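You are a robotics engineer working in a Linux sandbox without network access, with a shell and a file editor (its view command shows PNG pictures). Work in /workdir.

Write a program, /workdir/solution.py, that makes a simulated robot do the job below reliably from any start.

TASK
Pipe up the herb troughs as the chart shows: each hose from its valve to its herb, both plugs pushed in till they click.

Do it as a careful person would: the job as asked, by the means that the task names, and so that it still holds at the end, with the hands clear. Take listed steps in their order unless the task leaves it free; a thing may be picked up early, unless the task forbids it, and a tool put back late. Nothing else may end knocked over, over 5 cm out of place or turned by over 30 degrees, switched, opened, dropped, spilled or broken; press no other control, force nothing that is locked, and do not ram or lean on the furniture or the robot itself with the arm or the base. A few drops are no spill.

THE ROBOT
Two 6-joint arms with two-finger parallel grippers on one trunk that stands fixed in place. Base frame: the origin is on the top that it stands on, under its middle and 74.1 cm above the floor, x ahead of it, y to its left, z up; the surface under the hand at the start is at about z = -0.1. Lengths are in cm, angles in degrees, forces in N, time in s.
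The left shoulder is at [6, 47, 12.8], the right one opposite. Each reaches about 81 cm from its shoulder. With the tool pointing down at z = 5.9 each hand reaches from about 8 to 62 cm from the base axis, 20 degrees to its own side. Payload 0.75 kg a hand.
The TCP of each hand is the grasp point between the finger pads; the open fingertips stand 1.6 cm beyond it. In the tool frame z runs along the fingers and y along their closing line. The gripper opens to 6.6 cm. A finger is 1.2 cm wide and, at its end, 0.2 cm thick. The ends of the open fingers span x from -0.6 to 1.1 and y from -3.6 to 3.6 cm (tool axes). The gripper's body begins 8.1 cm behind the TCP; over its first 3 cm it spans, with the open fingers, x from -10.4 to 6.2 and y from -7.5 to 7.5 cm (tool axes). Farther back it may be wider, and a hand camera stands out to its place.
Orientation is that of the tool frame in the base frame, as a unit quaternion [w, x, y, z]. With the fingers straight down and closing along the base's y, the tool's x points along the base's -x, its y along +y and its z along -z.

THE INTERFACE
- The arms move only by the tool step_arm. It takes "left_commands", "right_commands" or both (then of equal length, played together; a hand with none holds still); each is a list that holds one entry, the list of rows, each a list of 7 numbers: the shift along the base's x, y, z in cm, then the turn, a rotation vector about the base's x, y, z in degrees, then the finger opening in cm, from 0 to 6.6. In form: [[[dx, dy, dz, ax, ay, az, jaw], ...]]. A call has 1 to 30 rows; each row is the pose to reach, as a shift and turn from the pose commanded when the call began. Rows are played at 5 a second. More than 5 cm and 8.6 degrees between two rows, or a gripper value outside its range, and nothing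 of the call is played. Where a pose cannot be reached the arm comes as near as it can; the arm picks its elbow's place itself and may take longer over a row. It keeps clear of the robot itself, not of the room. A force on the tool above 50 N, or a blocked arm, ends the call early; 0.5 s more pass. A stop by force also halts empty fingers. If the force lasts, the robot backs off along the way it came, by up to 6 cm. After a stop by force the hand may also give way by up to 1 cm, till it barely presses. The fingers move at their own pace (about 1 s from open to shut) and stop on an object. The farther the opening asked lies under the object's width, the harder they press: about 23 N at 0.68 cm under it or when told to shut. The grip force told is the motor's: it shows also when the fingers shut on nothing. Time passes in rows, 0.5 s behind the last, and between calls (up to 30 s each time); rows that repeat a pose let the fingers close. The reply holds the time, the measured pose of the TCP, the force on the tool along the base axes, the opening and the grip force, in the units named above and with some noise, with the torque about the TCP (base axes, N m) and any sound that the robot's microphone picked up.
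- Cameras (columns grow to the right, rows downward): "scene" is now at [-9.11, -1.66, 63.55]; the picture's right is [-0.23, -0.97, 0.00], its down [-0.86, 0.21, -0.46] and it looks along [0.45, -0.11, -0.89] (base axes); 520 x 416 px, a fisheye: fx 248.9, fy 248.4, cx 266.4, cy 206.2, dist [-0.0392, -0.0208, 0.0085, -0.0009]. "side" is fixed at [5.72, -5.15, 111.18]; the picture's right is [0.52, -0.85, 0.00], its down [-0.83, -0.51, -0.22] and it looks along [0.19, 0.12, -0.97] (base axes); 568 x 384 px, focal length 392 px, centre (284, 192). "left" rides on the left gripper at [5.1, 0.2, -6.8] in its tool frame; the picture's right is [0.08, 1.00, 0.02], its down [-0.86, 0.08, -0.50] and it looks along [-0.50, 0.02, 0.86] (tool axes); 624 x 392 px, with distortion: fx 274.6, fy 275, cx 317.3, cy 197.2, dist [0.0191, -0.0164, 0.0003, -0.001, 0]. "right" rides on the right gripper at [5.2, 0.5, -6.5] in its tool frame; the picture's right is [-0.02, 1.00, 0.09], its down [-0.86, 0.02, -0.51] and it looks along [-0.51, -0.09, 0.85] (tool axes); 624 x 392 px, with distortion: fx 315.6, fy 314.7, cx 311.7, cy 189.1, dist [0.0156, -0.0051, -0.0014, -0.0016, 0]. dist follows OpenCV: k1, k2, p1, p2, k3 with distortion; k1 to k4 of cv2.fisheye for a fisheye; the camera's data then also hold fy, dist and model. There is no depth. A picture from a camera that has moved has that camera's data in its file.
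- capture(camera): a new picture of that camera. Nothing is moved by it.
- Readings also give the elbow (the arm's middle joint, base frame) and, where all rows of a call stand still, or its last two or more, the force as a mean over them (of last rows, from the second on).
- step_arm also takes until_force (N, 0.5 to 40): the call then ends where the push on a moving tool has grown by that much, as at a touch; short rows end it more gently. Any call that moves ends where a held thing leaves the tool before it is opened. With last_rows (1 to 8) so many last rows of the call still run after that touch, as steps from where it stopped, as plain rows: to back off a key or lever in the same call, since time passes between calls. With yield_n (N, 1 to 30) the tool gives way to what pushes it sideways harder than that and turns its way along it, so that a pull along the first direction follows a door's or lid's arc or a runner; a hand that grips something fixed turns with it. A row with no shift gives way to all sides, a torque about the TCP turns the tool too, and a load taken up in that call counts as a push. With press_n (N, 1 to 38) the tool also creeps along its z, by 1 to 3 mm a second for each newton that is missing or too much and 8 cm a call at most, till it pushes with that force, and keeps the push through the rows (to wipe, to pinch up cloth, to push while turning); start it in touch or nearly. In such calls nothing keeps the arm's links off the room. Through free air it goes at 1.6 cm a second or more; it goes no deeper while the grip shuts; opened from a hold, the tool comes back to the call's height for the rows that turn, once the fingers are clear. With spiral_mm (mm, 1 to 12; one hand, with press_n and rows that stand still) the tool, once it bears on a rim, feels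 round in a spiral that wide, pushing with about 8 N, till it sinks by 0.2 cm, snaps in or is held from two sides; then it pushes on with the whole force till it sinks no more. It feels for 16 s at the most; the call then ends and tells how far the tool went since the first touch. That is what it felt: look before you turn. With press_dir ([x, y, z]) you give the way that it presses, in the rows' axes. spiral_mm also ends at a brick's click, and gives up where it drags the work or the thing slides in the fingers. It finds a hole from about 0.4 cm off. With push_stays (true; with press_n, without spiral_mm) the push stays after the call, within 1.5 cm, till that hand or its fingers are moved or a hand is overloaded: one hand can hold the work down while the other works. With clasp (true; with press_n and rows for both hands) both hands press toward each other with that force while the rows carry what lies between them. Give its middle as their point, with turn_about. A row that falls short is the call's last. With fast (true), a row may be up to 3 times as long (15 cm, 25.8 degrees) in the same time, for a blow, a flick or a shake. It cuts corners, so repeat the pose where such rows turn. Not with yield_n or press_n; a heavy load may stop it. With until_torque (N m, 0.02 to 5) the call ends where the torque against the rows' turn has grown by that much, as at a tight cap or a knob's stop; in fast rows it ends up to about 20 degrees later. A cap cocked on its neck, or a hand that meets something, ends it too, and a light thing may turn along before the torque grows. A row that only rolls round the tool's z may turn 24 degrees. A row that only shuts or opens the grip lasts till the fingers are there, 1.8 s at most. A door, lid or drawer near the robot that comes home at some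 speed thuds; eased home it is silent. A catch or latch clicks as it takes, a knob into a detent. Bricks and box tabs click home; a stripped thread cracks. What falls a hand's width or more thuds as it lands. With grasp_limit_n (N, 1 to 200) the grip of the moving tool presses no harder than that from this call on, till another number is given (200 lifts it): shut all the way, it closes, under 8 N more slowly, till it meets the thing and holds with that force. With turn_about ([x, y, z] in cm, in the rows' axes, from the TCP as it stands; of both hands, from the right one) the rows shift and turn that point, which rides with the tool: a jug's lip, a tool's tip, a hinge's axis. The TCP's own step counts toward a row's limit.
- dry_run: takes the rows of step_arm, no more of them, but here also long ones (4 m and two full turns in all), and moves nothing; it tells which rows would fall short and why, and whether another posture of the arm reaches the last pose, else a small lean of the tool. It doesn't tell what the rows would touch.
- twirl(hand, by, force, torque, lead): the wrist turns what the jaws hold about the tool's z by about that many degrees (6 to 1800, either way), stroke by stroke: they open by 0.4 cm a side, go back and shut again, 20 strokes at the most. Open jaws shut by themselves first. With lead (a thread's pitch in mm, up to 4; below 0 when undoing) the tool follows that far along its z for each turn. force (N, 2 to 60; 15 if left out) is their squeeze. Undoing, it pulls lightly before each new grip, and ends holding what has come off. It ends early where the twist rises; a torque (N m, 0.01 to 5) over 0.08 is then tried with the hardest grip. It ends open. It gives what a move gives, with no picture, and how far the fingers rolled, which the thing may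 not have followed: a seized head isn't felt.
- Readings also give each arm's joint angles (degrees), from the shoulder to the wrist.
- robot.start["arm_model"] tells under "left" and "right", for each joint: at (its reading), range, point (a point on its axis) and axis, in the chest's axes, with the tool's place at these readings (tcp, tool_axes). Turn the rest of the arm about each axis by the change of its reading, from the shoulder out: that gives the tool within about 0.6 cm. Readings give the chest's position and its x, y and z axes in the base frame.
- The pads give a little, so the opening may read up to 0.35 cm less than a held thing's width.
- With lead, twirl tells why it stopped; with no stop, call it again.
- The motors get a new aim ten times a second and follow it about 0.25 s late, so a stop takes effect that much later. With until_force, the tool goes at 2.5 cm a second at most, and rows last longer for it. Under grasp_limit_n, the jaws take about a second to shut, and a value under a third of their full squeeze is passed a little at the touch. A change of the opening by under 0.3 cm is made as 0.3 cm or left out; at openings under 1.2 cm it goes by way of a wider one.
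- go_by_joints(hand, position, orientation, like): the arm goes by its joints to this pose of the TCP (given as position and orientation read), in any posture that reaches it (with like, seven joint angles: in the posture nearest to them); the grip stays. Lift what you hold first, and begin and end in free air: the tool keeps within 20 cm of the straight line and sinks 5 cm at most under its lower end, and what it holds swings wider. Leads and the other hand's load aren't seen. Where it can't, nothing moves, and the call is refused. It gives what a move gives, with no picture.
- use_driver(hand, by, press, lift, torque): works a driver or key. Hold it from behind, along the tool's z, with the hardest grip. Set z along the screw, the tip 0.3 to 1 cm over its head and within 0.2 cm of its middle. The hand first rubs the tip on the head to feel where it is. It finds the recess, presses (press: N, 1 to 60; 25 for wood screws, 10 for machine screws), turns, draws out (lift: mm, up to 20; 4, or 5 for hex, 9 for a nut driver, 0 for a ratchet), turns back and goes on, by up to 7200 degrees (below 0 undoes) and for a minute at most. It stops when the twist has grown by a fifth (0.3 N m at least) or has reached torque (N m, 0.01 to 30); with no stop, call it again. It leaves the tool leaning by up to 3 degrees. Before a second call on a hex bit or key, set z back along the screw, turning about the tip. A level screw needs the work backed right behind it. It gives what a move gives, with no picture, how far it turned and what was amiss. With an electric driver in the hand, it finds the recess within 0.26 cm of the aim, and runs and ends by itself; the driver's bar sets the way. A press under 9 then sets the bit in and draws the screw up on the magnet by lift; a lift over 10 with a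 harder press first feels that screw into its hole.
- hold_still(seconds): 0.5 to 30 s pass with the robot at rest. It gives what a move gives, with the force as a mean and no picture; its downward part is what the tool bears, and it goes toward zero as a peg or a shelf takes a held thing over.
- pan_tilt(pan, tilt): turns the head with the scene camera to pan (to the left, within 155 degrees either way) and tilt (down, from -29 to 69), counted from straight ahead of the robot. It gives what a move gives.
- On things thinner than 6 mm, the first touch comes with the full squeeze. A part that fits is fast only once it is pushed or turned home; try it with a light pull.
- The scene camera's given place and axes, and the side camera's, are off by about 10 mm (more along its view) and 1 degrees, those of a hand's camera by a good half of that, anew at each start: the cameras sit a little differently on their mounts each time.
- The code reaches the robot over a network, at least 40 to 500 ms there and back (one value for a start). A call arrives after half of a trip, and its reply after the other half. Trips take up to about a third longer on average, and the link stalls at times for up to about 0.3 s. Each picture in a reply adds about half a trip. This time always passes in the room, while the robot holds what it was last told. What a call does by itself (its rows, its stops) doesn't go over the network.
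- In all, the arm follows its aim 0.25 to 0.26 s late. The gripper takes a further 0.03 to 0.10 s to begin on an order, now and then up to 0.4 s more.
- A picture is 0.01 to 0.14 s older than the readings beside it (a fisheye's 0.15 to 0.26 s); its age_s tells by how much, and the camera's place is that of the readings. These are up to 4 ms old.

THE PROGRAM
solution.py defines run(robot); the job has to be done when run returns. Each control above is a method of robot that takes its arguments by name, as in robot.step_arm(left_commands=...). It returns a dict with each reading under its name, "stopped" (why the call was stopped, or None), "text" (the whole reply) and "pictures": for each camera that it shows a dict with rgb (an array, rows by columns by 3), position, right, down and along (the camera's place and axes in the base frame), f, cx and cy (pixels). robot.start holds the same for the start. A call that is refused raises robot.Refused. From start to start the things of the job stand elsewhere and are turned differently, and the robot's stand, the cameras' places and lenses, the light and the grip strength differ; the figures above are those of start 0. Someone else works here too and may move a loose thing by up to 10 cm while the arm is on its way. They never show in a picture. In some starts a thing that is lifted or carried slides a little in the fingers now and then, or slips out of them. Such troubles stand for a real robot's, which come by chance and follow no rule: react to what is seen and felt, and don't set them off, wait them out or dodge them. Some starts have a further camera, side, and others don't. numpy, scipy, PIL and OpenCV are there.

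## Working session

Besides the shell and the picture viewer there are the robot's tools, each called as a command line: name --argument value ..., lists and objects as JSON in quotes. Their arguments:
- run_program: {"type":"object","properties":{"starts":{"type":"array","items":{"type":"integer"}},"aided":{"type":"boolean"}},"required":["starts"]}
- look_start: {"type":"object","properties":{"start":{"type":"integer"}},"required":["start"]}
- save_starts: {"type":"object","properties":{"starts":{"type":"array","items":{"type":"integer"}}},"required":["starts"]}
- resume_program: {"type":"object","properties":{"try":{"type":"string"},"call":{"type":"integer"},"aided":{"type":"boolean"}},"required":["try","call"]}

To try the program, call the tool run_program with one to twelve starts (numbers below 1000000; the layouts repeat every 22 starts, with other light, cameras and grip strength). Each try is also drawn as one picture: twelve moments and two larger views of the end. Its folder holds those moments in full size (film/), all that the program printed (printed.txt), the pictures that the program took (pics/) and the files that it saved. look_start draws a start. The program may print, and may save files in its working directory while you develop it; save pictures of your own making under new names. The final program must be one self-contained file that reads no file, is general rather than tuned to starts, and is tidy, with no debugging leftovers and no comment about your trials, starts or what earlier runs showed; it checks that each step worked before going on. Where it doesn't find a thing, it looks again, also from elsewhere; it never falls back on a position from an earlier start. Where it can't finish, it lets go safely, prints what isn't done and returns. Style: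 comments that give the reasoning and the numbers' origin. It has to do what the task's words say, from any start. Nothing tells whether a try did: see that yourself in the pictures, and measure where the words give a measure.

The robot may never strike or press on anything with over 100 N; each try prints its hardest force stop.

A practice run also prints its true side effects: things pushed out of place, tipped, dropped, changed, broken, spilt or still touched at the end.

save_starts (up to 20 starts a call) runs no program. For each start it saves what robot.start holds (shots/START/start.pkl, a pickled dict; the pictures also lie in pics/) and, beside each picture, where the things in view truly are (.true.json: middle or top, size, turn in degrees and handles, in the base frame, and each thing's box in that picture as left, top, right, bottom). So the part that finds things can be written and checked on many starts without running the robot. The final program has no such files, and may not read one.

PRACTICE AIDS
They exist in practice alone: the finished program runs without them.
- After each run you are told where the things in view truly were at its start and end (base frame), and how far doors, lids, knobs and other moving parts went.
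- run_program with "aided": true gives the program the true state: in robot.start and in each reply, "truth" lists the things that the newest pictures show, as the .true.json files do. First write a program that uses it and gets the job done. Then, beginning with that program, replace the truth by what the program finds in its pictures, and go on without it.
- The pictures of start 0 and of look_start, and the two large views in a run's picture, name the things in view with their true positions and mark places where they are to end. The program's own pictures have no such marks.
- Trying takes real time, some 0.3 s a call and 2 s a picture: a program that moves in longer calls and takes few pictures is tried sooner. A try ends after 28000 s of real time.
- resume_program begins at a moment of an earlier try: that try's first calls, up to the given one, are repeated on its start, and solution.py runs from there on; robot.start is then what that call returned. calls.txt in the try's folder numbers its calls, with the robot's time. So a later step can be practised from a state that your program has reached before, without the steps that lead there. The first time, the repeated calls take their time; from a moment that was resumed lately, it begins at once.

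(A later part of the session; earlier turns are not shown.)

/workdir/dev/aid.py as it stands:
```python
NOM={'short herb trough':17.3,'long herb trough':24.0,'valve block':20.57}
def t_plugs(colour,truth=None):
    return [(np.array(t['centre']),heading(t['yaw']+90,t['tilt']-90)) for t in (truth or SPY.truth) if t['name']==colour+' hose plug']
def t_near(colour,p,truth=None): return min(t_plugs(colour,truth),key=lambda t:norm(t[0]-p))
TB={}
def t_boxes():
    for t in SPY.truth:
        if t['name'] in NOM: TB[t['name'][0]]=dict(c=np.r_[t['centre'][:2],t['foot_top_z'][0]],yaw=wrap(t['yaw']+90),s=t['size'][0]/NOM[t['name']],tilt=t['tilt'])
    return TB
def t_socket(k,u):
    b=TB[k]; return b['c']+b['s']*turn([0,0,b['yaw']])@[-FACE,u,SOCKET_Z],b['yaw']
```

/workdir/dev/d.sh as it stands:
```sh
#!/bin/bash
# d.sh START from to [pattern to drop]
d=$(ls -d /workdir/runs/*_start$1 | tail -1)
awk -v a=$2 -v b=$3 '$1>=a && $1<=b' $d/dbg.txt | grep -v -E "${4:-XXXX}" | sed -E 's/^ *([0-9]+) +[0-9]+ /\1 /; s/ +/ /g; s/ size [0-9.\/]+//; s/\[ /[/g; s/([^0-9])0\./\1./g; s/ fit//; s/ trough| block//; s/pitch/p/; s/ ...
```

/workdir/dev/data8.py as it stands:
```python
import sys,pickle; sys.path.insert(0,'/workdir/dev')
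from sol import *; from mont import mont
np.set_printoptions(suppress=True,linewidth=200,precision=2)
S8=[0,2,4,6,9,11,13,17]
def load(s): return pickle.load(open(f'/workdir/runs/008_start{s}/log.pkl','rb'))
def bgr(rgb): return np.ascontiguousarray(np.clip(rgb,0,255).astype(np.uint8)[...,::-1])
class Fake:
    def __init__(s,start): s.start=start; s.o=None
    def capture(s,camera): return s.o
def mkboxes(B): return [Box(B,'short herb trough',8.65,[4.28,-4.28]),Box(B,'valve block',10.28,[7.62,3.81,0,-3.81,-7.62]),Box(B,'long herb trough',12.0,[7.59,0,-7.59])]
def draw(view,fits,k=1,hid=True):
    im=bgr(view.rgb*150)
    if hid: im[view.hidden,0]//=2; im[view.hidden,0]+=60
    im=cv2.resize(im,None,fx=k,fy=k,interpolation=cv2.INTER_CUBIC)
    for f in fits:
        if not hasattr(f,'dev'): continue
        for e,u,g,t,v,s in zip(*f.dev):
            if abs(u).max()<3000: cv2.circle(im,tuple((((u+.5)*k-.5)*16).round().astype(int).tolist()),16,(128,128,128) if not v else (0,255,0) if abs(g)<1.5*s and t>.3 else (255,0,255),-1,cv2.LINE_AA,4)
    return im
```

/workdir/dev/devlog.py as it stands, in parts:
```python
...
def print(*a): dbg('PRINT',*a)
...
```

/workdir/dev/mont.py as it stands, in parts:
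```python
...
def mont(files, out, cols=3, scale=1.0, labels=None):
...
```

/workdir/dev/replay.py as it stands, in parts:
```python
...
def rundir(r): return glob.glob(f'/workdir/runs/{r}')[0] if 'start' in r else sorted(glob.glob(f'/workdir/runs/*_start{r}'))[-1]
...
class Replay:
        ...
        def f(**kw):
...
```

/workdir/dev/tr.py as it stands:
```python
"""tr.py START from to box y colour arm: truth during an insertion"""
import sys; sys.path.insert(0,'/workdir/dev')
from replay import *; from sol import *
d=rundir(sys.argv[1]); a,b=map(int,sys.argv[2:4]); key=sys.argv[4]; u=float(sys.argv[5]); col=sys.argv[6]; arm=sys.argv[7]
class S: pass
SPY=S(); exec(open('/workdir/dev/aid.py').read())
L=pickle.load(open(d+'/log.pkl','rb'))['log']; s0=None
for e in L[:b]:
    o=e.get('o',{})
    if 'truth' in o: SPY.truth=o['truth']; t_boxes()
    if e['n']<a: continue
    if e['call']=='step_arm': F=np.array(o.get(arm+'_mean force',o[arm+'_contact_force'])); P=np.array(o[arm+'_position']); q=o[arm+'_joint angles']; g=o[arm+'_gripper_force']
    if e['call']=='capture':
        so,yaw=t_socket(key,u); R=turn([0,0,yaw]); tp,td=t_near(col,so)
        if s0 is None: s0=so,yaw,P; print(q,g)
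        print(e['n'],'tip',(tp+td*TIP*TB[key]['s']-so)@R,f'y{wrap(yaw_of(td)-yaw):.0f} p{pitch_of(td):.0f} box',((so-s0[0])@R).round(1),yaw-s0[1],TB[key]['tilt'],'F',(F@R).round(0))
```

```bash
cd /workdir && ls runs/023_start22; sed -n 150,158p runs/023_start22/calls.txt | cut -c1-300; python3 - <<'E'
import pickle
D=pickle.load(open('/workdir/runs/023_start22/log.pkl','rb'))
L=D['log']
for n in (153,155,157,159,283):
    o=L[n-1]['o']; print(n,{k:v for k,v in o.items() if k!='truth' and not k.startswith('left')})
print(D['start']['arm_model']['right'])
print(set(k for e in L for k in e.get('o',{})))
E
grep moveerr view/dbg.txt | sed -E 's/ +/ /g' | head -20
```

```text
calls.txt
dbg.txt
film
film.png
log.pkl
pics
printed.txt
solution.py
150 233.6 s capture
151 236.2 s step_arm
152 236.4 s capture
153 240.6 s step_arm
154 240.8 s capture
155 242.1 s step_arm
156 242.4 s capture
157 243.5 s step_arm
158 243.7 s capture
153 {'stopped': None, 'time': 240.6, 'right_position': [19.71, -38.19, 9.63], 'right_orientation': [0.406, 0.245, 0.87, -0.131], 'right_contact_force': [1.4, 0.3, 4.0], 'right_mean force': [1.12, 1.44, 4.02], 'right_moment': [0.18, 0.06, 0.17], 'right_opening': 2.57, 'right_gripper_force': 0.1, 'right_joint angles': [87.1, -19.3, 0.0, 153.1, -42.2, 81.0, 138.9], 'right_elbow': [5.79, -51.31, 43.1], "right joints allow a turn about the tool's z of": [30.0, -310.0], 'chest position': [-0.0, -0.01, 12.8], 'chest axes': [[1.0, 0.0, 0.0], [0.0, 1.0, 0.0], [0.0, 0.0, 1.0]], 'head pan, tilt': [0.0, 52.0]}
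155 {'stopped': None, 'time': 242.1, 'right_position': [20.86, -38.97, 7.68], 'right_orientation': [0.405, 0.243, 0.872, -0.13], 'right_contact_force': [-1.3, 1.5, 5.4], 'right_moment': [-0.2, 0.01, -0.22], 'right_opening': 2.57, 'right_gripper_force': 0.0, 'right_joint angles': [83.0, -16.6, 0.0, 156.1, -45.7, 74.7, 140.7], 'right_elbow': [5.69, -49.79, 43.31], 'right hand out of reach, approached as far as the arm can': "row 3 (row 3: the arm would meet the robot's body; short by 1.0 cm and 0.0 degrees)", "right joints allow a turn about the tool's z of": [30.0, -90.0], 'chest position': [-0.0, -0.01, 12.8], 'chest axes': [[1.0, 0.0, 0.0], [0.0, 1.0, 0.0], [0.0, 0.0, 1.0]], 'head pan, tilt': [0.0, 52.0]}
157 {'stopped': None, 'time': 243.5, 'right_position': [20.66, -39.16, 7.66], 'right_orientation': [0.409, 0.24, 0.871, -0.132], 'right_contact_force': [2.4, 1.5, 4.5], 'right_moment': [0.21, 0.12, 0.21], 'right_opening': 2.57, 'right_gripper_force': 0.0, 'right_joint angles': [83.9, -16.5, 0.0, 156.5, -45.4, 75.2, 141.3], 'right_elbow': [5.69, -49.79, 43.31], 'right hand out of reach, approached as far as the arm can': "row 2 (row 2: the arm would meet the robot's body; short by 1.4 cm and 0.0 degrees)", "right joints allow a turn about the tool's z of": [0.0, -90.0], 'chest position': [-0.0, -0.01, 12.8], 'chest axes': [[1.0, 0.0, 0.0], [0.0, 1.0, 0.0], [0.0, 0.0, 1.0]], 'head pan, tilt': [0.0, 52.0]}
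159 {'stopped': None, 'time': 245.4, 'right_position': [20.14, -39.57, 8.07], 'right_orientation': [0.41, 0.242, 0.868, -0.143], 'right_contact_force': [-2.3, 1.6, 6.9], 'right_moment': [-0.2, 0.02, -0.19], 'right_opening': 2.56, 'right_gripper_force': 0.1, 'right_joint angles': [85.3, -17.3, 0.0, 156.4, -43.8, 77.6, 140.9], 'right_elbow': [5.7, -50.21, 43.18], 'right hand out of reach, approached as far as the arm can': "row 5 (row 5: the arm would meet the robot's body; short by 0.4 cm and 0.0 degrees)", "right joints allow a turn about the tool's z of": [0.0, -80.0], 'chest position': [-0.0, -0.01, 12.8], 'chest axes': [[1.0, 0.0, 0.0], [0.0, 1.0, 0.0], [0.0, 0.0, 1.0]], 'head pan, tilt': [0.0, 52.0]}
283 {'stopped': 'stopped in row 5 (right hand): the force on the tool passed its limit at 50 N (the readings are from after the stop); the commanded pose is now the measured one', 'time': 455.6, 'right_position': [27.38, -8.46, 1.84], 'right_orientation': [0.322, 0.059, 0.944, -0.046], 'right_contact_force': [-0.7, -0.1, 1.0], 'right_moment': [-0.04, 0.06, -0.05], 'right_opening': 2.52, 'right_gripper_force': 0.1, 'right_joint angles': [77.2, 27.2, 0.0, 102.6, -45.7, 59.1, 111.7], 'right_elbow': [10.19, -28.5, 36.82], "right joints allow a turn about the tool's z of": [60.0, -280.0], 'chest position': [-0.0, -0.01, 12.8], 'chest axes': [[1.0, 0.0001, 0.0], [-0.0001, 1.0, 0.0], [0.0, 0.0, 1.0]], 'head pan, tilt': [0.0, 52.0], 'stops so far': '1, the hardest at 50 N', 'stopped in row 5 (right hand)': 'the force on the tool passed its limit at 50 N (the readings are from after the stop); the commanded pose is now the measured one'}
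{'at': [50.83, 11.26, 0.0, 73.64, 0.02, 95.96, 50.73], 'range': [[-175.0, 175.0], [-104.0, 70.0], [0.0, 0.0], [2.0, 178.0], [-175.0, 175.0], [-105.0, 126.0], [-175.0, 175.0]], 'point': [[6.0, -47.0, -4.8], [6.0, -47.0, 0.0], [6.0, -47.0, 0.0], [13.39, -37.93, 28.26], [25.97, -22.49, 30.04], [32.26, -14.77, 30.94], [32.16, -14.89, 20.46]], 'axis': [[0.0, 0.0, 1.0], [-0.7752, 0.6317, 0.0], [0.0, 0.0, 0.0], [-0.7752, 0.6317, 0.0], [0.6292, 0.7722, 0.089], [-0.7753, 0.6316, 0.0004], [-0.0097, -0.0113, -0.9999]], 'slides': [False, False, False, False, False, False, False], 'tcp': [32.08, -14.99, 10.96], 'tool_axes': [[-1.0, -0.0008, 0.0089], [-0.0009, 0.9999, -0.0113], [-0.0089, -0.0113, -0.9999]]}
{'taken', 'right_contact_force', 'pictures', 'right_orientation', 'chest position', 'right_mean force', 'left_orientation', 'stops so far', 'right_moment', 'left_opening', 'left_contact_force', 'heard', 'left_gripper_force', 'left_mean force', 'time', 'truth', 'stopped in row 5 (right hand)', 'right_elbow', 'chest axes', 'stopped', 'left_elbow', 'right hand out of reach, approached as far as the arm can', 'pic', 'left_joint angles', "left joints allow a turn about the tool's z of", 'right_position', 'left_moment', 'right_joint angles', 'left_position', "right joints allow a turn about the tool's z of", 'right_opening', 'right_gripper_force', 'head pan, tilt'}
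 1 2 moveerr l [-0.08 0.08 0.63] dq [-0.64 -0.54 -0.71 0.75 0.37 -0.51] q [ 21. -22. 101. -3. 90. 21.]
 4 7 moveerr l [ 0.15 -0.35 -0.67] dq [ 0.73 1.01 0.36 -0.19 -0.28 0.85] q [ 17. -5. 89. 4. 112. 18.]
 7 10 moveerr l [ 0.08 -0.13 -0.27] dq [0.14 0.54 0.03 0.11 0.05 0.15] q [ 16. -6. 88. 5. 112. 17.]
 9 13 moveerr l [-0.16 0.07 -0.3 ] dq [-0.04 0. 0.51 0.04 0.11 -0.37] q [ 22. -21. 103. -4. 90. 21.]
 10 15 moveerr r [-0.14 -0.06 0.76] dq [-0.37 -0.7 -0.81 0.49 0.47 -0.04] q [ 21. -22. 101. -3. 90. 21.]
 13 20 moveerr r [ 0.16 0.16 -0.89] dq [ 0.23 0.82 0.99 -0.03 -0.78 0.12] q [ 16. -5. 89. 4. 111. 17.]
 16 24 moveerr r [ 0.16 0.16 -0.37] dq [ 0.18 0.85 -0.06 0.07 0.1 0.17] q [ 16. -5. 88. 5. 112. 17.]
 32 46 moveerr l [-0.07 -0.09 -0.35] dq [ 0.25 0.57 -0.36 -0.39 0.51 0.51] q [ 63. 21. 77. -17. 57. 35.]
 37 55 moveerr r [-0. -0.04 -0.38] dq [ 0.14 0.32 0.43 0.07 -0.7 0.07] q [ 8. -24. 139. 41. 37. -63.]
 39 58 moveerr r [0.06 0.02 0.4 ] dq [ 0.06 -0.07 -0.76 -0.09 0.9 -0.21] q [ 21. -19. 125. -5. 44. 9.]
 45 66 moveerr r [ 0.03 0.13 -0.36] dq [ 0.06 0.78 -0.61 -0.18 0.3 -0.23] q [ 73. 38. 56. -40. 88. 93.]
 47 70 moveerr r [-0.06 -0.33 0.33] dq [-0.39 -0.34 -0.32 -0.29 0.46 -0.09] q [ 21. -22. 102. -4. 90. 21.]
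 49 74 moveerr r [ 0.05 0.21 -0.22] dq [ 0.26 0.37 -0.15 -0.29 -0.34 0.02] q [48. 20. 80. -0. 80. 47.]
 96 151 moveerr r [-0.28 0.21 -0.03] dq [-0.14 -0.66 0.61 1.05 -0.43 -1.45] q [ 22. -22. 103. -3. 89. 20.]
 98 155 moveerr r [ 0.24 0.27 -0.05] dq [-0.04 0.65 -0.85 -0.03 0.13 -0.18] q [56. 15. 87. 0. 78. 56.]
 151 236 moveerr r [ 0.12 -0.01 0.29] dq [-0.2 0.21 -0.71 0.02 0.67 -0.55] q [ 21. -32. 136. 0. 76. 21.]
 155 242 moveerr r [-1.36 0.49 1.59] dq [ 4.5 -3.49 -2.07 5.13 5.87 -2.73] q [ 84. -16. 156. -46. 72. 141.]
 157 244 moveerr r [-2.27 0.74 3.71] dq [ 8.53 -9.08 -3.48 10.41 12.39 -7.68] q [ 85. -16. 157. -46. 73. 142.]
 159 245 moveerr r [-2.84 0.36 4.39] dq [ 10.28 -10.49 -3.81 12.77 15.56 -8.74] q [ 86. -17. 156. -44. 75. 141.]
 160 247 moveerr r [-3.19 -0.14 4.78] dq [ 11.21 -11.78 -3.61 13.94 17.48 -9.57] q [ 87. -18. 157. -43. 77. 141.]
```

```bash
cd /workdir && python3 - <<'E'
import pickle,glob
for d in sorted(glob.glob('/workdir/runs/02[123]_start*')):
    L=pickle.load(open(d+'/log.pkl','rb'))['log']
    ks={}
    for e in L:
        for k,v in e.get('o',{}).items():
            if not k.startswith(('left_','right_','chest','head')) and 'joints allow' not in k and k not in('time','truth','pic','pictures','stopped','taken','heard','stops so far'):
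                ks.setdefault(k,[]).append((e['n'],v))
    print(d[-11:],{k:(len(v),v[0]) for k,v in ks.items()})
E
(MOVE_TOL=0.35 timeout 550 python3 dev/replay.py 31 new 190; grep -E "moveerr l|PICK|PRINT|CONNECT" view/dbg.txt | sed -E 's/ +/ /g' | tail -52)
```

```text
021_start24 {}
021_start26 {}
021_start28 {}
021_start31 {}
022_start24 {}
022_start31 {}
023_start22 {'right hand out of reach, approached as far as the arm can': (7, (155, "row 3 (row 3: the arm would meet the robot's body; short by 1.0 cm and 0.0 degrees)")), 'stopped in row 5 (right hand)': (1, (283, 'the force on the tool passed its limit at 50 N (the readings are from after the stop); the commanded pose is now the measured one'))}
023_start28 {}
023_start31 {'left hand out of reach, approached as far as the arm can': (22, (81, 'row 10 (row 10: joint 6 at its end (1 is at the shoulder); short by 0.1 cm and 5.0 degrees)'))}
023_start33 {}
023_start35 {}
023_start39 {}
 364 516 PICK left red [44.39 33.43 0.76 3.65 0.27] 0.00 0.00 35
 365 520 moveerr l [ 2.13 3.49 -1.14] dq [ -2.8 4.86 -1.51 -11.21 4.25 18.78] q [ 30. -1. 132. -54. 35. 89.]
 367 522 moveerr l [ 2.04 2.12 -1.31] dq [ -0.44 5.79 -3.29 -10.51 6.29 19.11] q [ 29. 9. 128. -60. 30. 95.]
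 369 524 moveerr l [ 2.2 2.18 -0.13] dq [ -0.18 3.88 -2.7 -12.25 7.29 21.53] q [ 29. 11. 128. -71. 28. 106.]
 371 527 moveerr l [ 1.69 2.23 -0.87] dq [ -0.26 4.25 -1.56 -13.79 6.25 22.36] q [ 28. 12. 130. -73. 27. 108.]
 372 530 moveerr l [ 1.4 1.99 -0.82] dq [ -0.01 3.76 -1.1 -13.41 5.73 22.05] q [ 29. 12. 130. -73. 26. 107.]
 373 533 moveerr l [ 1.22 1.78 -0.79] dq [ 0.25 3.49 -0.79 -13.51 5.39 22.38] q [ 29. 12. 130. -73. 26. 108.]
 380 544 PRINT the red plug at the short trough: the fingers did not shut on the plug alone
 384 553 moveerr l [-4.02 -0.18 -2.57] dq [-0.78 -9.61 12.37 5.69 -5.91 -7.93] q [ 21. -31. 115. 2. 84. 13.]
 386 556 moveerr l [-3.25 -1.01 2. ] dq [ 1.82 -5.56 4.06 3.82 0.33 -3.7 ] q [34. 10. 92. 4. 78. 29.]
 387 556 PICK left red [43.38 22.8 0.76 6.68 0.05] 0.00 0.00 42
 388 560 moveerr l [ 1.34 3.09 -0.79] dq [-3.09 1.65 0.13 -1.33 3.33 9.96] q [ 50. 8. 122. -58. 47. 110.]
 390 562 moveerr l [1.33 1.65 0.18] dq [-1.03 1.88 -2. -1.07 5.29 8.96] q [ 49. 15. 119. -64. 44. 114.]
 392 564 moveerr l [1.21 1.11 0.51] dq [-0.5 1.25 -1.7 -1.5 4.56 9. ] q [ 48. 18. 119. -69. 41. 119.]
 394 567 moveerr l [0.42 1.19 0.56] dq [-0.34 -0.21 -0.19 -0.21 3.31 9.15] q [ 48. 17. 121. -68. 39. 120.]
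 395 569 moveerr l [ 0.16 1.09 -0.19] dq [-0.06 0.81 -0.29 0.22 3.2 7.64] q [ 48. 18. 121. -68. 39. 118.]
 396 571 moveerr l [0.35 0.56 0.7 ] dq [-0.09 -0.51 -0.18 -0.53 2.06 7.91] q [ 48. 17. 121. -68. 38. 118.]
 403 580 PRINT the red plug at the valve block: the fingers did not shut on the plug alone
 407 588 moveerr l [-3.65 -1.16 -1.44] dq [ 0.91 -10.87 11.75 5.89 -8.43 -8.85] q [ 23. -32. 114. 2. 81. 13.]
 409 591 moveerr l [-0.61 -2.54 1.36] dq [ 2.61 -3.67 2.38 2.45 -4.6 -3.25] q [ 22. 5. 100. 2. 70. 16.]
 410 591 PICK left red [44.23 33.07 0.76 2.82 -0. ] 0.00 0.00 35
 411 595 moveerr l [2.36 1.15 0.31] dq [ -1.69 2.34 -1.03 -11.5 -0.87 16.98] q [ 32. -4. 132. -54. 29. 86.]
 413 597 moveerr l [ 2.13 0.48 -0.25] dq [ 0.49 3.93 -2.69 -12.03 3.24 18.36] q [ 31. 7. 129. -63. 27. 95.]
 415 599 moveerr l [ 2.3 0.75 -0.12] dq [ 0.47 3.87 -2.82 -13.35 4.62 19.81] q [ 30. 11. 129. -71. 25. 103.]
 417 601 moveerr l [1.82 1. 0.07] dq [ 0.2 2.65 -1.4 -14.13 3.94 21.15] q [ 29. 11. 130. -74. 24. 107.]
 418 604 moveerr l [1.75 1.1 0.17] dq [ -0.12 2.17 -0.83 -15.26 3.23 21.8 ] q [ 29. 10. 130. -75. 24. 107.]
 419 606 moveerr l [1.42 0.81 0.2 ] dq [ 0.12 1.63 -0.1 -16.13 2.34 22.73] q [ 29. 10. 131. -76. 23. 108.]
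 426 616 PRINT the red plug at the short trough: the fingers did not shut on the plug alone
 430 624 moveerr l [-3.89 -0.97 -1.58] dq [ -1.13 -11.16 12.19 8.12 -7.99 -11.89] q [ 21. -32. 114. 4. 82. 10.]
 432 628 moveerr l [-3.02 -1.6 3.47] dq [ 2.07 -7.91 4.6 4.39 -2.29 -7.16] q [35. 7. 92. 4. 75. 25.]
 433 628 PICK left red [43.36 22.85 0.7 5.92 0.25] 0.00 0.00 42
 434 632 moveerr l [1.12 2.34 0.1 ] dq [-2.62 0.02 0.19 -0.71 2.14 7.22] q [ 51. 6. 123. -58. 45. 107.]
 436 634 moveerr l [1.29 0.69 1.16] dq [-0.35 0.64 -2.35 -0.91 4.51 6.36] q [ 49. 13. 119. -64. 42. 111.]
 438 636 moveerr l [1.18 0.54 0.9 ] dq [-0.29 0.63 -1.9 -0.94 3.69 5.87] q [ 48. 17. 120. -69. 39. 115.]
 440 638 moveerr l [0.62 0.47 0.3 ] dq [-0.12 0.68 -1.18 -0.07 2.62 6.14] q [ 48. 18. 120. -69. 38. 117.]
 441 639 moveerr l [0.3 0.56 0.58] dq [-0.07 -0.43 -0.02 -0.73 1.86 6.44] q [ 48. 17. 121. -69. 37. 117.]
 442 641 moveerr l [ 0.06 0.52 -0.18] dq [-0.04 0.44 -0.05 -0.05 1.38 4.92] q [ 48. 17. 121. -69. 37. 115.]
 450 650 moveerr l [0.23 0.03 1.04] dq [-0.02 -1.07 -0.63 1.16 1.13 3.42] q [ 47. 15. 119. -66. 39. 116.]
 452 652 moveerr l [-0.59 0.15 0.55] dq [-0.14 -2.09 1.36 1.46 -1.16 1.95] q [ 47. 9. 119. -57. 40. 103.]
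 452 652 CONNECT the red plug at the valve block 7.62
 453 654 moveerr l [-2.29 -1.05 5.24] dq [ 1.64 -5.73 -0.93 7.65 3.23 -5.48] q [ 57. 32. 73. -40. 45. 95.]
 455 657 moveerr l [-0.29 -0.71 3.78] dq [ 0.25 -3.06 -2.22 5.53 2.15 -4.47] q [ 55. 38. 73. -46. 41. 102.]
 457 660 moveerr l [-0.53 -0.4 1.7 ] dq [ 0.43 -1.48 -1.29 4.11 2.04 -2.83] q [ 54. 41. 72. -46. 41. 101.]
 459 661 moveerr l [-0.14 -0.73 1.7 ] dq [ 0.27 -0.85 -2.05 3.47 1.26 -2.42] q [ 53. 42. 69. -46. 40. 99.]
 461 663 moveerr l [-0.33 -0.36 0.22] dq [ 0.19 0.07 -1.3 3.29 1.17 -2.07] q [ 52. 44. 69. -45. 40. 98.]
 463 665 moveerr l [-0.14 -0.33 0.26] dq [ 0.06 0.05 -1.1 2.53 0.59 -1.4 ] q [ 52. 44. 69. -46. 39. 99.]
 464 666 moveerr l [-0.14 -0.29 0.96] dq [ 0.12 -0.74 -0.73 1.95 0.65 -0.54] q [ 52. 43. 69. -47. 39. 100.]
 465 667 moveerr l [-0.12 -0.18 -0.29] dq [-0. 0.37 -0.5 1.44 0.02 -0.59] q [ 52. 44. 69. -47. 38. 100.]
 473 678 moveerr l [-0.38 0.11 0.18] dq [-0.05 -0.84 0.75 1.73 -0.17 -0.35] q [ 54. 40. 75. -44. 38. 100.]
 475 680 moveerr l [ 0.1 -0.16 0.43] dq [ 0.11 -0.03 -0.64 -0.1 0.46 -0.43] q [ 53. 42. 71. -45. 39. 98.]
 477 681 moveerr l [-0.01 -0.45 0.27] dq [ 0.12 0.27 -1.13 1.24 0.25 -0.5 ] q [ 52. 43. 69. -42. 39. 96.]
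 481 684 moveerr l [-0.07 -0. 0.77] dq [ 0.02 -0.72 -0.28 1. 0.76 -0.56] q [ 51. 43. 69. -41. 39. 94.]
```

```bash
cd /workdir && dev/d.sh 39 66 112 "Plug"; python3 dev/tr.py 39 73 112 l -7.59 orange right;  dev/d.sh 33 120 182 "Plug|short"
```

```text
66 p25 long ok .95/37 z.9 err [-.53 -.1 -.3 -.59]
66 sight [-4.03 .1 3.18] true [-4.12 -.09 2.8 ] y 0 p 0
66 work_in roll -10
68 p26 long ok .92/48 z.6 err [-.51 -.11 -.29 -.55]
68 sight [-3.37 .35 .03] true [-3.41 .32 -.16] y 1 p -4
70 p27 long ok .98/49 z.5 err [-.5 -.1 -.29 -.56]
70 sight [-2.32 .11 -.01] true [-2.32 .04 -.12] y 0 p -3
72 p28 long ok .93/44 z.4 err [-.49 -.1 -.29 -.57]
72 sight [-1.26 .11 .05] true [-1.21 .01 -.04] y 0 p -1
74 p29 long ok .95/39 z.5 err [-.48 -.1 -.29 -.58]
74 sight [-.7 -.01 .04] true [-.72 -.11 -.04] y 0 p -1
82 p30 long ok 1.00/45 z.6 err [-.48 -.09 -.29 -.65]
82 sight [-.22 -.21 -.69] true [-.13 -.33 -.78] y 0 p -2
83 p31 long ok .98/45 z.3 err [-.47 -.09 -.3 -.77]
83 sight [-.23 -.21 -.69] true [-.13 -.33 -.78] y 0 p -2
84 work_in -> False
84 work_in roll -10
86 p32 long ok .96/51 z.4 err [-.46 -.08 -.29 -.83]
86 sight [-3.44 -.18 .03] true [-3.42 -.22 -.04] y 0 p -1
88 p33 long ok .96/49 z.3 err [-.44 -.08 -.29 -.86]
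88 sight [-2.1 .2 .23] true [-2.01 .13 .1 ] y 0 p 0
90 p34 long ok .93/41 z.3 err [-.43 -.08 -.29 -.89]
90 sight [-1.21 .12 .22] true [-1.11 . .1 ] y 0 p 0
92 p35 long ok .94/36 z.1 err [-.43 -.08 -.29 -.9 ]
92 sight [-.65 .11 .28] true [-.61 -.02 .16] y 0 p -1
100 p36 long ok .95/44 z.5 err [-.41 -.1 -.29 -.88]
100 sight [-.23 -.15 -.42] true [-.12 -.23 -.54] y 0 p -1
100 twist [25, -25] 2.50
102 p37 long ok .98/44 z.5 err [-.45 -.07 -.29 -.96]
102 sight [-.21 -.16 -.37] true [-.12 -.23 -.44] y 0 p -1
102 twist [25, -25] 3.50
104 p38 long ok .98/44 z.4 err [-.45 -.07 -.29 -.91]
104 sight [-.23 -.1 -.41] true [-.12 -.23 -.54] y 0 p -1
104 twist [25, -25] 4.50
106 p39 long ok 1.00/43 z.3 err [-.43 -.08 -.29 -.89]
106 sight [-.26 -. -.44] true [-.12 -.13 -.54] y 0 p -1
106 twist [25, -25] 5.50
108 p40 long ok .98/45 z.2 err [-.44 -.09 -.3 -.95]
108 sight [-.25 -.03 -.45] true [-.12 -.13 -.54] y 0 p -1
108 twist [25, -25] 6.50
110 p41 long ok 1.00/43 z.4 err [-.42 -.1 -.3 -.88]
110 sight [-.26 .08 -.52] true [-.11 -.03 -.68] y 0 p -2
111 p42 long ok 1.00/44 z.1 err [-.41 -.1 -.3 -.91]
111 sight [-.27 .08 -.52] true [-.11 -.03 -.68] y 0 p -2
112 work_in -> False
112 work_in roll -10
[41.4, -1.6, 0.0, 133.2, -43.0, 36.8, 66.1] 30.7
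74 tip [-0.72 -0.11 -0.04] y0 p-1 box [0. 0. 0.] 0.0 0 F [-7. -4.  2.]
82 tip [-0.13 -0.33 -0.78] y0 p-2 box [0. 0. 0.] 0.0 0 F [-4.  6. -2.]
83 tip [-0.13 -0.33 -0.78] y0 p-2 box [0. 0. 0.] 0.0 0 F [-4.  6. -2.]
86 tip [-3.42 -0.22 -0.04] y0 p-1 box [0. 0. 0.] 0.0 0 F [ 8.  6. -4.]
88 tip [-2.01  0.13  0.1 ] y0 p0 box [0. 0. 0.] 0.0 0 F [-6. -4.  2.]
90 tip [-1.11  0.    0.1 ] y0 p0 box [0. 0. 0.] 0.0 0 F [-7. -5.  1.]
92 tip [-0.61 -0.02  0.16] y0 p-1 box [0. 0. 0.] 0.0 0 F [-7. -4.  1.]
100 tip [-0.12 -0.23 -0.54] y0 p-1 box [0. 0. 0.] 0.0 0 F [-4.  6. -3.]
102 tip [-0.12 -0.23 -0.44] y0 p-1 box [0. 0. 0.] 0.0 0 F [ 4.  8. -3.]
104 tip [-0.12 -0.23 -0.54] y0 p-1 box [0. 0. 0.] 0.0 0 F [ 3.  7. -4.]
106 tip [-0.12 -0.13 -0.54] y0 p-1 box [0. 0. 0.] 0.0 0 F [-1.  7. -2.]
108 tip [-0.12 -0.13 -0.54] y0 p-1 box [0. 0. 0.] 0.0 0 F [-0.  7. -2.]
110 tip [-0.11 -0.03 -0.68] y0 p-2 box [0. 0. 0.] 0.0 0 F [ 0.  8. -5.]
111 tip [-0.11 -0.03 -0.68] y0 p-2 box [0. 0. 0.] 0.0 0 F [ 0.  8. -5.]
120 sight [-1.3 .09 -.03] true [-1.23 .08 -.19] y 1 p 1
122 sight [-.74 -.01 . ] true [-.63 -.03 -.09] y 1 p 1
128 sight [.37 .01 .08] true [.37 .06 -.09] y 1 p 1
128 twist [25, -25] 2.50
130 sight [-.14 .11 -1.83] true [.57 .05 -.09] y 1 p 1
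131 sight [-.1 .15 -1.88] true [.57 .05 -.09] y 1 p 1
132 work_in -> False
132 work_in roll 0
134 sight [-3.69 -.18 2.19] true [-3.71 -.26 2.14] y -1 p 33
136 sight [-2.65 .01 .2 ] true [-2.63 -.07 .11] y -1 p 1
138 sight [-1.38 -.02 .14] true [-1.33 -.06 .01] y 0 p 1
140 sight [-.76 .03 .08] true [-.73 -.07 -.03] y 0 p 0
146 sight [.39 .03 .07] true [.37 .01 -.03] y 0 p 0
146 twist [25, -25] 2.50
148 sight [.57 .03 .07] true [.57 .01 -.03] y 0 p 0
148 twist [25, -25] 2.50
150 sight [.21 .03 -1.64] true [.77 .01 -.03] y 0 p 0
151 sight [.23 .03 -1.69] true [.77 .01 -.03] y 0 p 0
151 twist (15, -15) -3.00
153 sight [.04 .03 -1.77] true [.57 .01 -.03] y 0 p 0
154 work_in -> False
154 work_in roll 0
156 sight [-3.8 -.1 1.63] true [-3.83 -.18 1.6 ] y 1 p 29
158 sight [-2.53 .19 -.3 ] true [-2.53 .21 -.43] y 1 p 0
160 sight [-1.38 .06 -.23] true [-1.43 .09 -.29] y 1 p 1
162 sight [-.75 .01 -.18] true [-.73 -.07 -.33] y 0 p 0
170 sight [.23 .01 .05] true [.27 -.04 -.05] y 1 p 2
170 twist [25, -25] 2.50
172 sight [.43 .03 .08] true [.47 -.05 -.05] y 1 p 2
172 twist [25, -25] 2.50
174 sight [.55 .03 .07] true [.57 -.05 -.05] y 1 p 2
174 twist [25, -25] 2.50
176 sight [.65 .03 .06] true [.67 -.05 -.05] y 1 p 2
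176 twist [25, -25] 2.50
178 sight [.71 .11 -.61] true [.77 .05 -.05] y 1 p 2
179 sight [.72 .19 -.91] true [.77 .05 -.05] y 1 p 2
179 twist (15, -15) -3.00
181 sight [.01 .31 -1.87] true [.57 .05 -.09] y 1 p 1
182 work_in -> False
182 LAY DOWN
```

```bash
cd /workdir && dev/d.sh 33 128 131;  dev/d.sh 33 148 151; dev/d.sh 33 178 179; timeout 550 python3 dev/replay.py 33 49 50 57 58 67 68; python3 - <<'E'
import pickle,numpy as np
L=pickle.load(open('/workdir/runs/023_start39/log.pkl','rb'))['log']
for e in L[72:82]:
    o=e['o']
    if e['call']=='step_arm': print(e['n'],o['right_position'],o['right_joint angles'],np.round(e['kw']['right_commands'][0][-1],2),len(e['kw']['right_commands'][0]))
E
```

```text
128 p48 Plug ok .79/62 z.2 held [.29 -. 1.05 -.06 -19.15] err [-.04 -.31 .1 ] y -1 p 1/1
128 p48 short ok .96/85 z.4 err [-.01 -.36 -.11 -.21]
128 sight [.37 .01 .08] true [.37 .06 -.09] y 1 p 1
128 twist [25, -25] 2.50
130 p49 Plug NO .74/62 z.2 held [.29 -. 1.05 -.06 -19.15] err [-.02 -.31 .08] y -1 p 0/1
130 p49 Plug ok .84/51 z3.7 held [.86 .04 1.56 2.42 -50.85] err [-.03 -.24 -.71] y 1 p -31/1
130 p49 short ok .77/95 z.6 err [.02 -.36 -.11 -.17]
130 sight [-.14 .11 -1.83] true [.57 .05 -.09] y 1 p 1
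131 p50 Plug ok .82/51 z.5 held [.83 .05 1.61 3.26 -51.17] err [.04 -.24 -.7 ] y 1 p -32/1
131 p50 short ok .78/96 z.2 err [.04 -.37 -.11 -.12]
131 sight [-.1 .15 -1.88] true [.57 .05 -.09] y 1 p 1
148 p56 Plug ok .76/62 z.1 held [.3 . 1.07 -.02 -19.05] err [-.03 -.33 .12] y -1 p -0/0
148 p56 short ok .91/86 z.3 err [. -.39 . -.07]
148 sight [.57 .03 .07] true [.57 .01 -.03] y 0 p 0
148 twist [25, -25] 2.50
150 p57 Plug NO .71/62 z.2 held [.3 . 1.07 -.02 -19.05] err [-.04 -.3 .11] y -1 p -0/0
150 p57 Plug ok .80/55 z3.1 held [.74 . 1.58 -.26 -46.57] err [-.02 -.31 -.59] y -1 p -28/0
150 p57 short ok .77/95 z.5 err [.03 -.38 . -.07]
150 sight [.21 .03 -1.64] true [.77 .01 -.03] y 0 p 0
151 p58 Plug ok .78/55 z.3 held [.72 . 1.62 -.35 -47.01] err [.03 -.32 -.59] y -1 p -28/0
151 p58 short ok .76/95 z.2 err [.04 -.39 . -.08]
151 sight [.23 .03 -1.69] true [.77 .01 -.03] y 0 p 0
151 twist (15, -15) -3.00
178 p68 Plug NO .73/64 z.1 held [.37 . 1.05 -.05 -18.54] err [.01 -.35 .24] y -1 p 1/2
178 p68 Plug ok .70/60 z1.4 held [.46 .03 1.32 1.23 -28.38] err [. -.32 -.04] y 0 p -9/2
178 p68 short ok .87/86 z.4 err [.05 -.4 .06 -.07]
178 sight [.71 .11 -.61] true [.77 .05 -.05] y 1 p 2
179 p69 Plug NO .70/61 z.4 held [.46 .03 1.32 1.23 -28.38] err [.01 -.32 -.05] y 0 p -9/2
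179 p69 Plug ok .77/61 z.8 held [.48 .06 1.46 2.8 -32.18] err [.07 -.29 -.19] y 1 p -13/2
179 p69 short ok .82/90 z.2 err [.06 -.4 .06 -.05]
179 sight [.72 .19 -.91] true [.77 .05 -.05] y 1 p 2
179 twist (15, -15) -3.00
73 [36.69, -30.83, 5.93] [41.4, -1.6, 0.0, 133.2, -43.0, 36.8, 66.1] [ 0.59 -0.03 -0.01 -0.09 -0.38  0.19  0.  ] 3
75 [36.89, -30.82, 5.93] [41.3, -1.4, 0.0, 133.0, -43.5, 36.8, 66.4] [ 0.2   0.01 -0.04 -0.04 -0.14 -0.16  0.  ] 3
76 [36.97, -30.85, 5.99] [41.3, -1.3, 0.0, 132.8, -43.5, 37.0, 66.3] [-0.09 -0.18 -0.06 -0.45  0.34 -0.37  0.  ] 3
77 [36.54, -31.0, 5.54] [41.4, -1.3, 0.0, 133.5, -43.1, 36.8, 66.3] [-0.62 -0.18 -0.64 -0.28  0.84  0.52  0.  ] 3
78 [37.0, -31.02, 5.37] [40.9, -0.2, 0.0, 132.5, -43.1, 37.1, 66.0] [ 0.74 -0.09  0.79  0.87 -0.97 -0.34  0.  ] 6
79 [37.21, -30.95, 5.18] [40.8, 0.4, 0.0, 132.4, -43.7, 36.6, 66.5] [ 0.15  0.    0.01 -0.01 -0.01  0.    0.  ] 6
80 [37.25, -31.0, 5.17] [40.6, 0.6, 0.0, 132.0, -42.9, 36.9, 65.4] [ 0.24  0.03  0.08  0.05 -0.16  0.04  0.  ] 6
81 [37.28, -31.01, 5.24] [40.3, 0.5, 0.0, 131.8, -42.0, 37.1, 64.4] [ 0.24  0.03  0.08  0.05 -0.16  0.05  0.  ] 6
```

View /workdir/view/a.png

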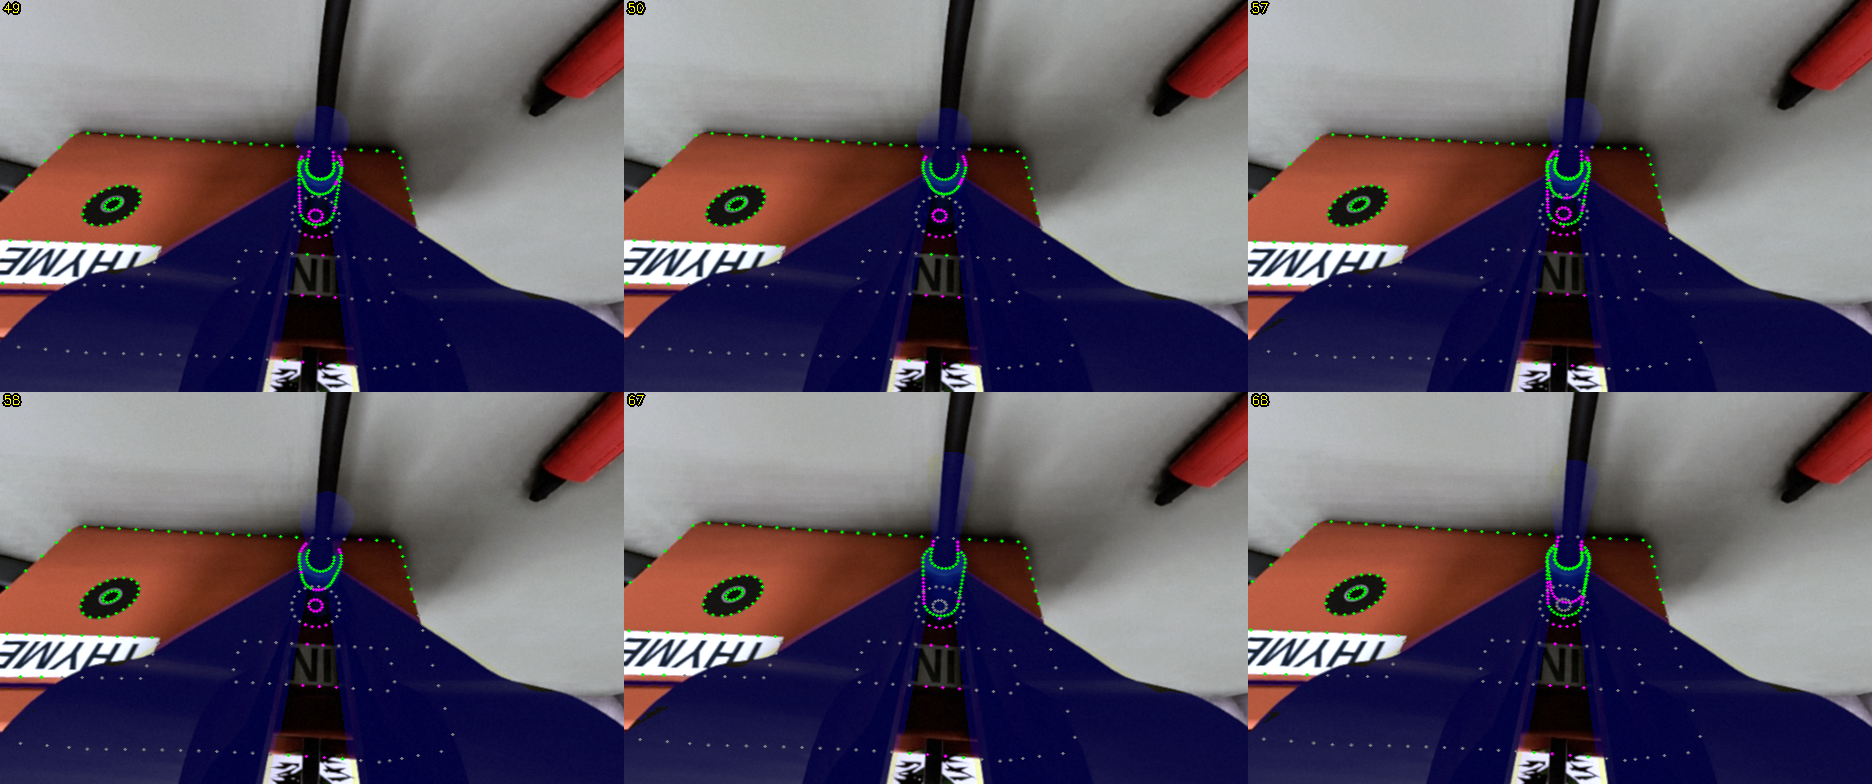

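```bash
cd /workdir && python3 - <<'E'
import sys; sys.path.insert(0,'dev')
from replay import *
d=rundir('33'); files=sorted([f for f in glob.glob(d+'/pics/*.png') if '/000_' not in f],key=lambda f:int(f.split('/')[-1].split('_')[0]))
ims=[]
for k in (46,49,68):
    im=cv2.imread(files[k-1])[130:260,270:370].astype(np.float32)
    ims.append(np.clip(im*1.5,0,255).astype(np.uint8))
    b=cv2.GaussianBlur(im,(0,0),1)
    t=(b[...,0]-b[...,2])/(b.max(axis=2)+8)
    ims.append(cv2.cvtColor(np.clip(128+128*t,0,255).astype(np.uint8),cv2.COLOR_GRAY2BGR))
    print(im[30:110:6,50].astype(int).tolist())
mont(ims,'view/a.png',6,2.5,['']*6)
E
```

```text
[[5, 4, 6], [3, 5, 3], [3, 4, 3], [14, 5, 1], [58, 26, 9], [43, 18, 6], [41, 17, 7], [35, 13, 7], [33, 13, 8], [33, 11, 5], [43, 19, 9], [7, 3, 1], [2, 3, 5], [22, 26, 30]]
[[2, 3, 4], [3, 2, 5], [4, 3, 5], [28, 11, 4], [68, 31, 15], [44, 15, 5], [26, 8, 3], [22, 6, 3], [22, 6, 3], [22, 7, 3], [28, 9, 5], [3, 0, 0], [2, 3, 3], [3, 3, 14]]
[[6, 6, 8], [4, 4, 6], [2, 2, 3], [67, 31, 10], [60, 27, 11], [39, 12, 5], [26, 8, 5], [23, 7, 4], [22, 7, 4], [24, 8, 4], [21, 5, 2], [0, 0, 0], [0, 0, 0], [0, 2, 10]]
```

View /workdir/view/a.png

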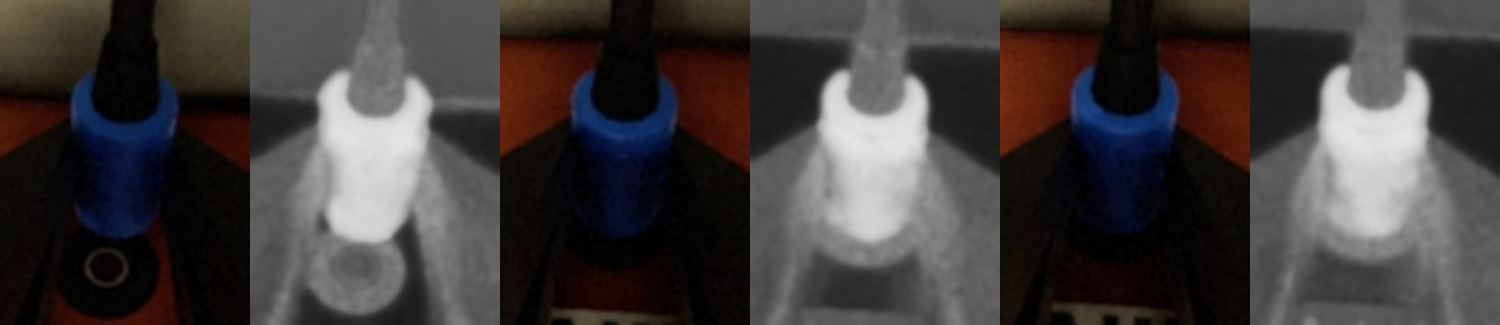

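```bash
cd /workdir && cat dev/o_plan.py dev/build.sh dev/lay.py dev/truths.py; ls shots | head -50 | tr '\n' ' '; ls shots/17 shots/17/pics; python3 -c "
import json
for t in json.load(open('/workdir/shots/17/pics/000_scene.true.json')): print({k:t[k] for k in t if k in('name','centre','yaw','size')})" | head -30
```

```text
import sys,time; sys.path.insert(0,'dev')
from data8 import *
for s in S8:
    D=load(s); tr=D['log'][-1]; rb=Fake(pickle.load(open(f'shots/{s}/start.pkl','rb'))); J=Job(rb); t0=time.time()
    rb.o=[e for e in D['log'][:-1] if e['kind']=='cap' and e['tag']=='top'][0]['o']; J.look_over()
    print(s,*[J.belief.x[b.pose]-np.r_[t['centre'][:2],wrap(t['yaw']+90)] for b in J.boxes for k,t in tr['T'].items() if k[0]==b.name[0]],f'{time.time()-t0:.1f}')
    l,sh,v=J.boxes
    J.ends=[End(c,v,y) for c,y in zip(COLOURS,v.sockets)]+[End(c,*e) for c,e in zip(COLOURS,[(sh,-4.28),(l,7.59),(sh,4.28),(l,0.),(l,-7.59)])]
    o='  '
    for e,p,y in J.candidates():
        pl=J.plan(e,p,y); o+=f' {e.colour[0]}{e.box.name[0]}:'+(f'{pl[0].name[0]}{pl[1]}/{J.grip_strain(pl[0],p,y,pl[1]):.1f}/%.1f/%d'%J.best_roll(pl[0],e,pl[1]) if pl else 'NONE')
    print(o,f'{time.time()-t0:.1f}')
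#!/bin/bash
cd /workdir; cat parts/*.py > dev/sol.py
if [ -n "$1" ]; then cat dev/sol.py $* dev/devlog.py > solution.py; else cp dev/sol.py solution.py; fi
python3 -m py_compile solution.py
import json,glob,pickle,numpy as np
LAY={}
for s in range(40):
    L=LAY.setdefault(s%22,dict(B={},P={}))
    for f in glob.glob(f'/workdir/shots/{s}/pics/*.true.json'):
        for t in json.load(open(f))['things']:
            if 'plug' not in t['name']: L['B'][t['name'][0] if 'chart' not in t['name'] else 'c']=(np.array(t['centre']),(t['yaw']+270)%360-180,t['size'])
            elif 'drip' not in t['name'] and s<22: L['P'][tuple(t['centre'])]=(t['name'].split()[0],(t['yaw']+270)%360-180)
if __name__=='__main__':
  for s,L in LAY.items():
    o=''
    for k,(c,y,size) in sorted(L['B'].items()):
        o+=f' {k}({c[0]:.0f},{c[1]:.0f};{y:.0f})'
        if k in 'sl':
            a=np.radians(y); R=np.array([[np.cos(a),-np.sin(a)],[np.sin(a),np.cos(a)]]); sh=np.array([6,47 if k=='l' else -47])
            l=(sh-c[:2])@R; n=np.clip(l,[-4.4,-size[0]/2+.4],[4.4,size[0]/2-.4]); o+=f'd{np.linalg.norm(l-n):.0f}'
    print(s,o)
import json,glob,pickle
names=set()
for s in range(40):
    T={}
    for f in glob.glob(f'shots/{s}/pics/*.true.json'):
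        for t in json.load(open(f))['things']:
            T[(t['name'],tuple(t['centre']))]=t; names.add(t['name'])
    out=[]
    for (n,c),t in sorted(T.items()):
        if 'plug' in n and 'drip' not in n: out.append(f"{n[0]}({c[0]:.0f},{c[1]:.0f},{c[2]:.1f};{(t['yaw']+90+180)%360-180:.0f})")
    tr=[(n,c,t['size'],t['yaw']) for (n,c),t in T.items() if 'plug' not in n]
    sz=[t['size'] for (n,c),t in T.items() if 'hose plug' in n][0]
    if s<24: print(s,tr,sz,' '.join(out))
    else: print(s,tr,sz)
print(names)
0 1 10 11 12 13 14 15 16 17 18 19 2 20 21 22 23 24 25 26 27 28 29 3 30 31 32 33 34 35 36 37 38 39 4 5 6 7 8 9 shots/17:
pics
start.pkl

shots/17/pics:
000_left.json
000_left.png
000_left.true.json
000_right.json
000_right.png
000_right.true.json
000_scene.json
000_scene.png
000_scene.true.json
000_side.json
000_side.png
000_side.true.json
{}
{}
```

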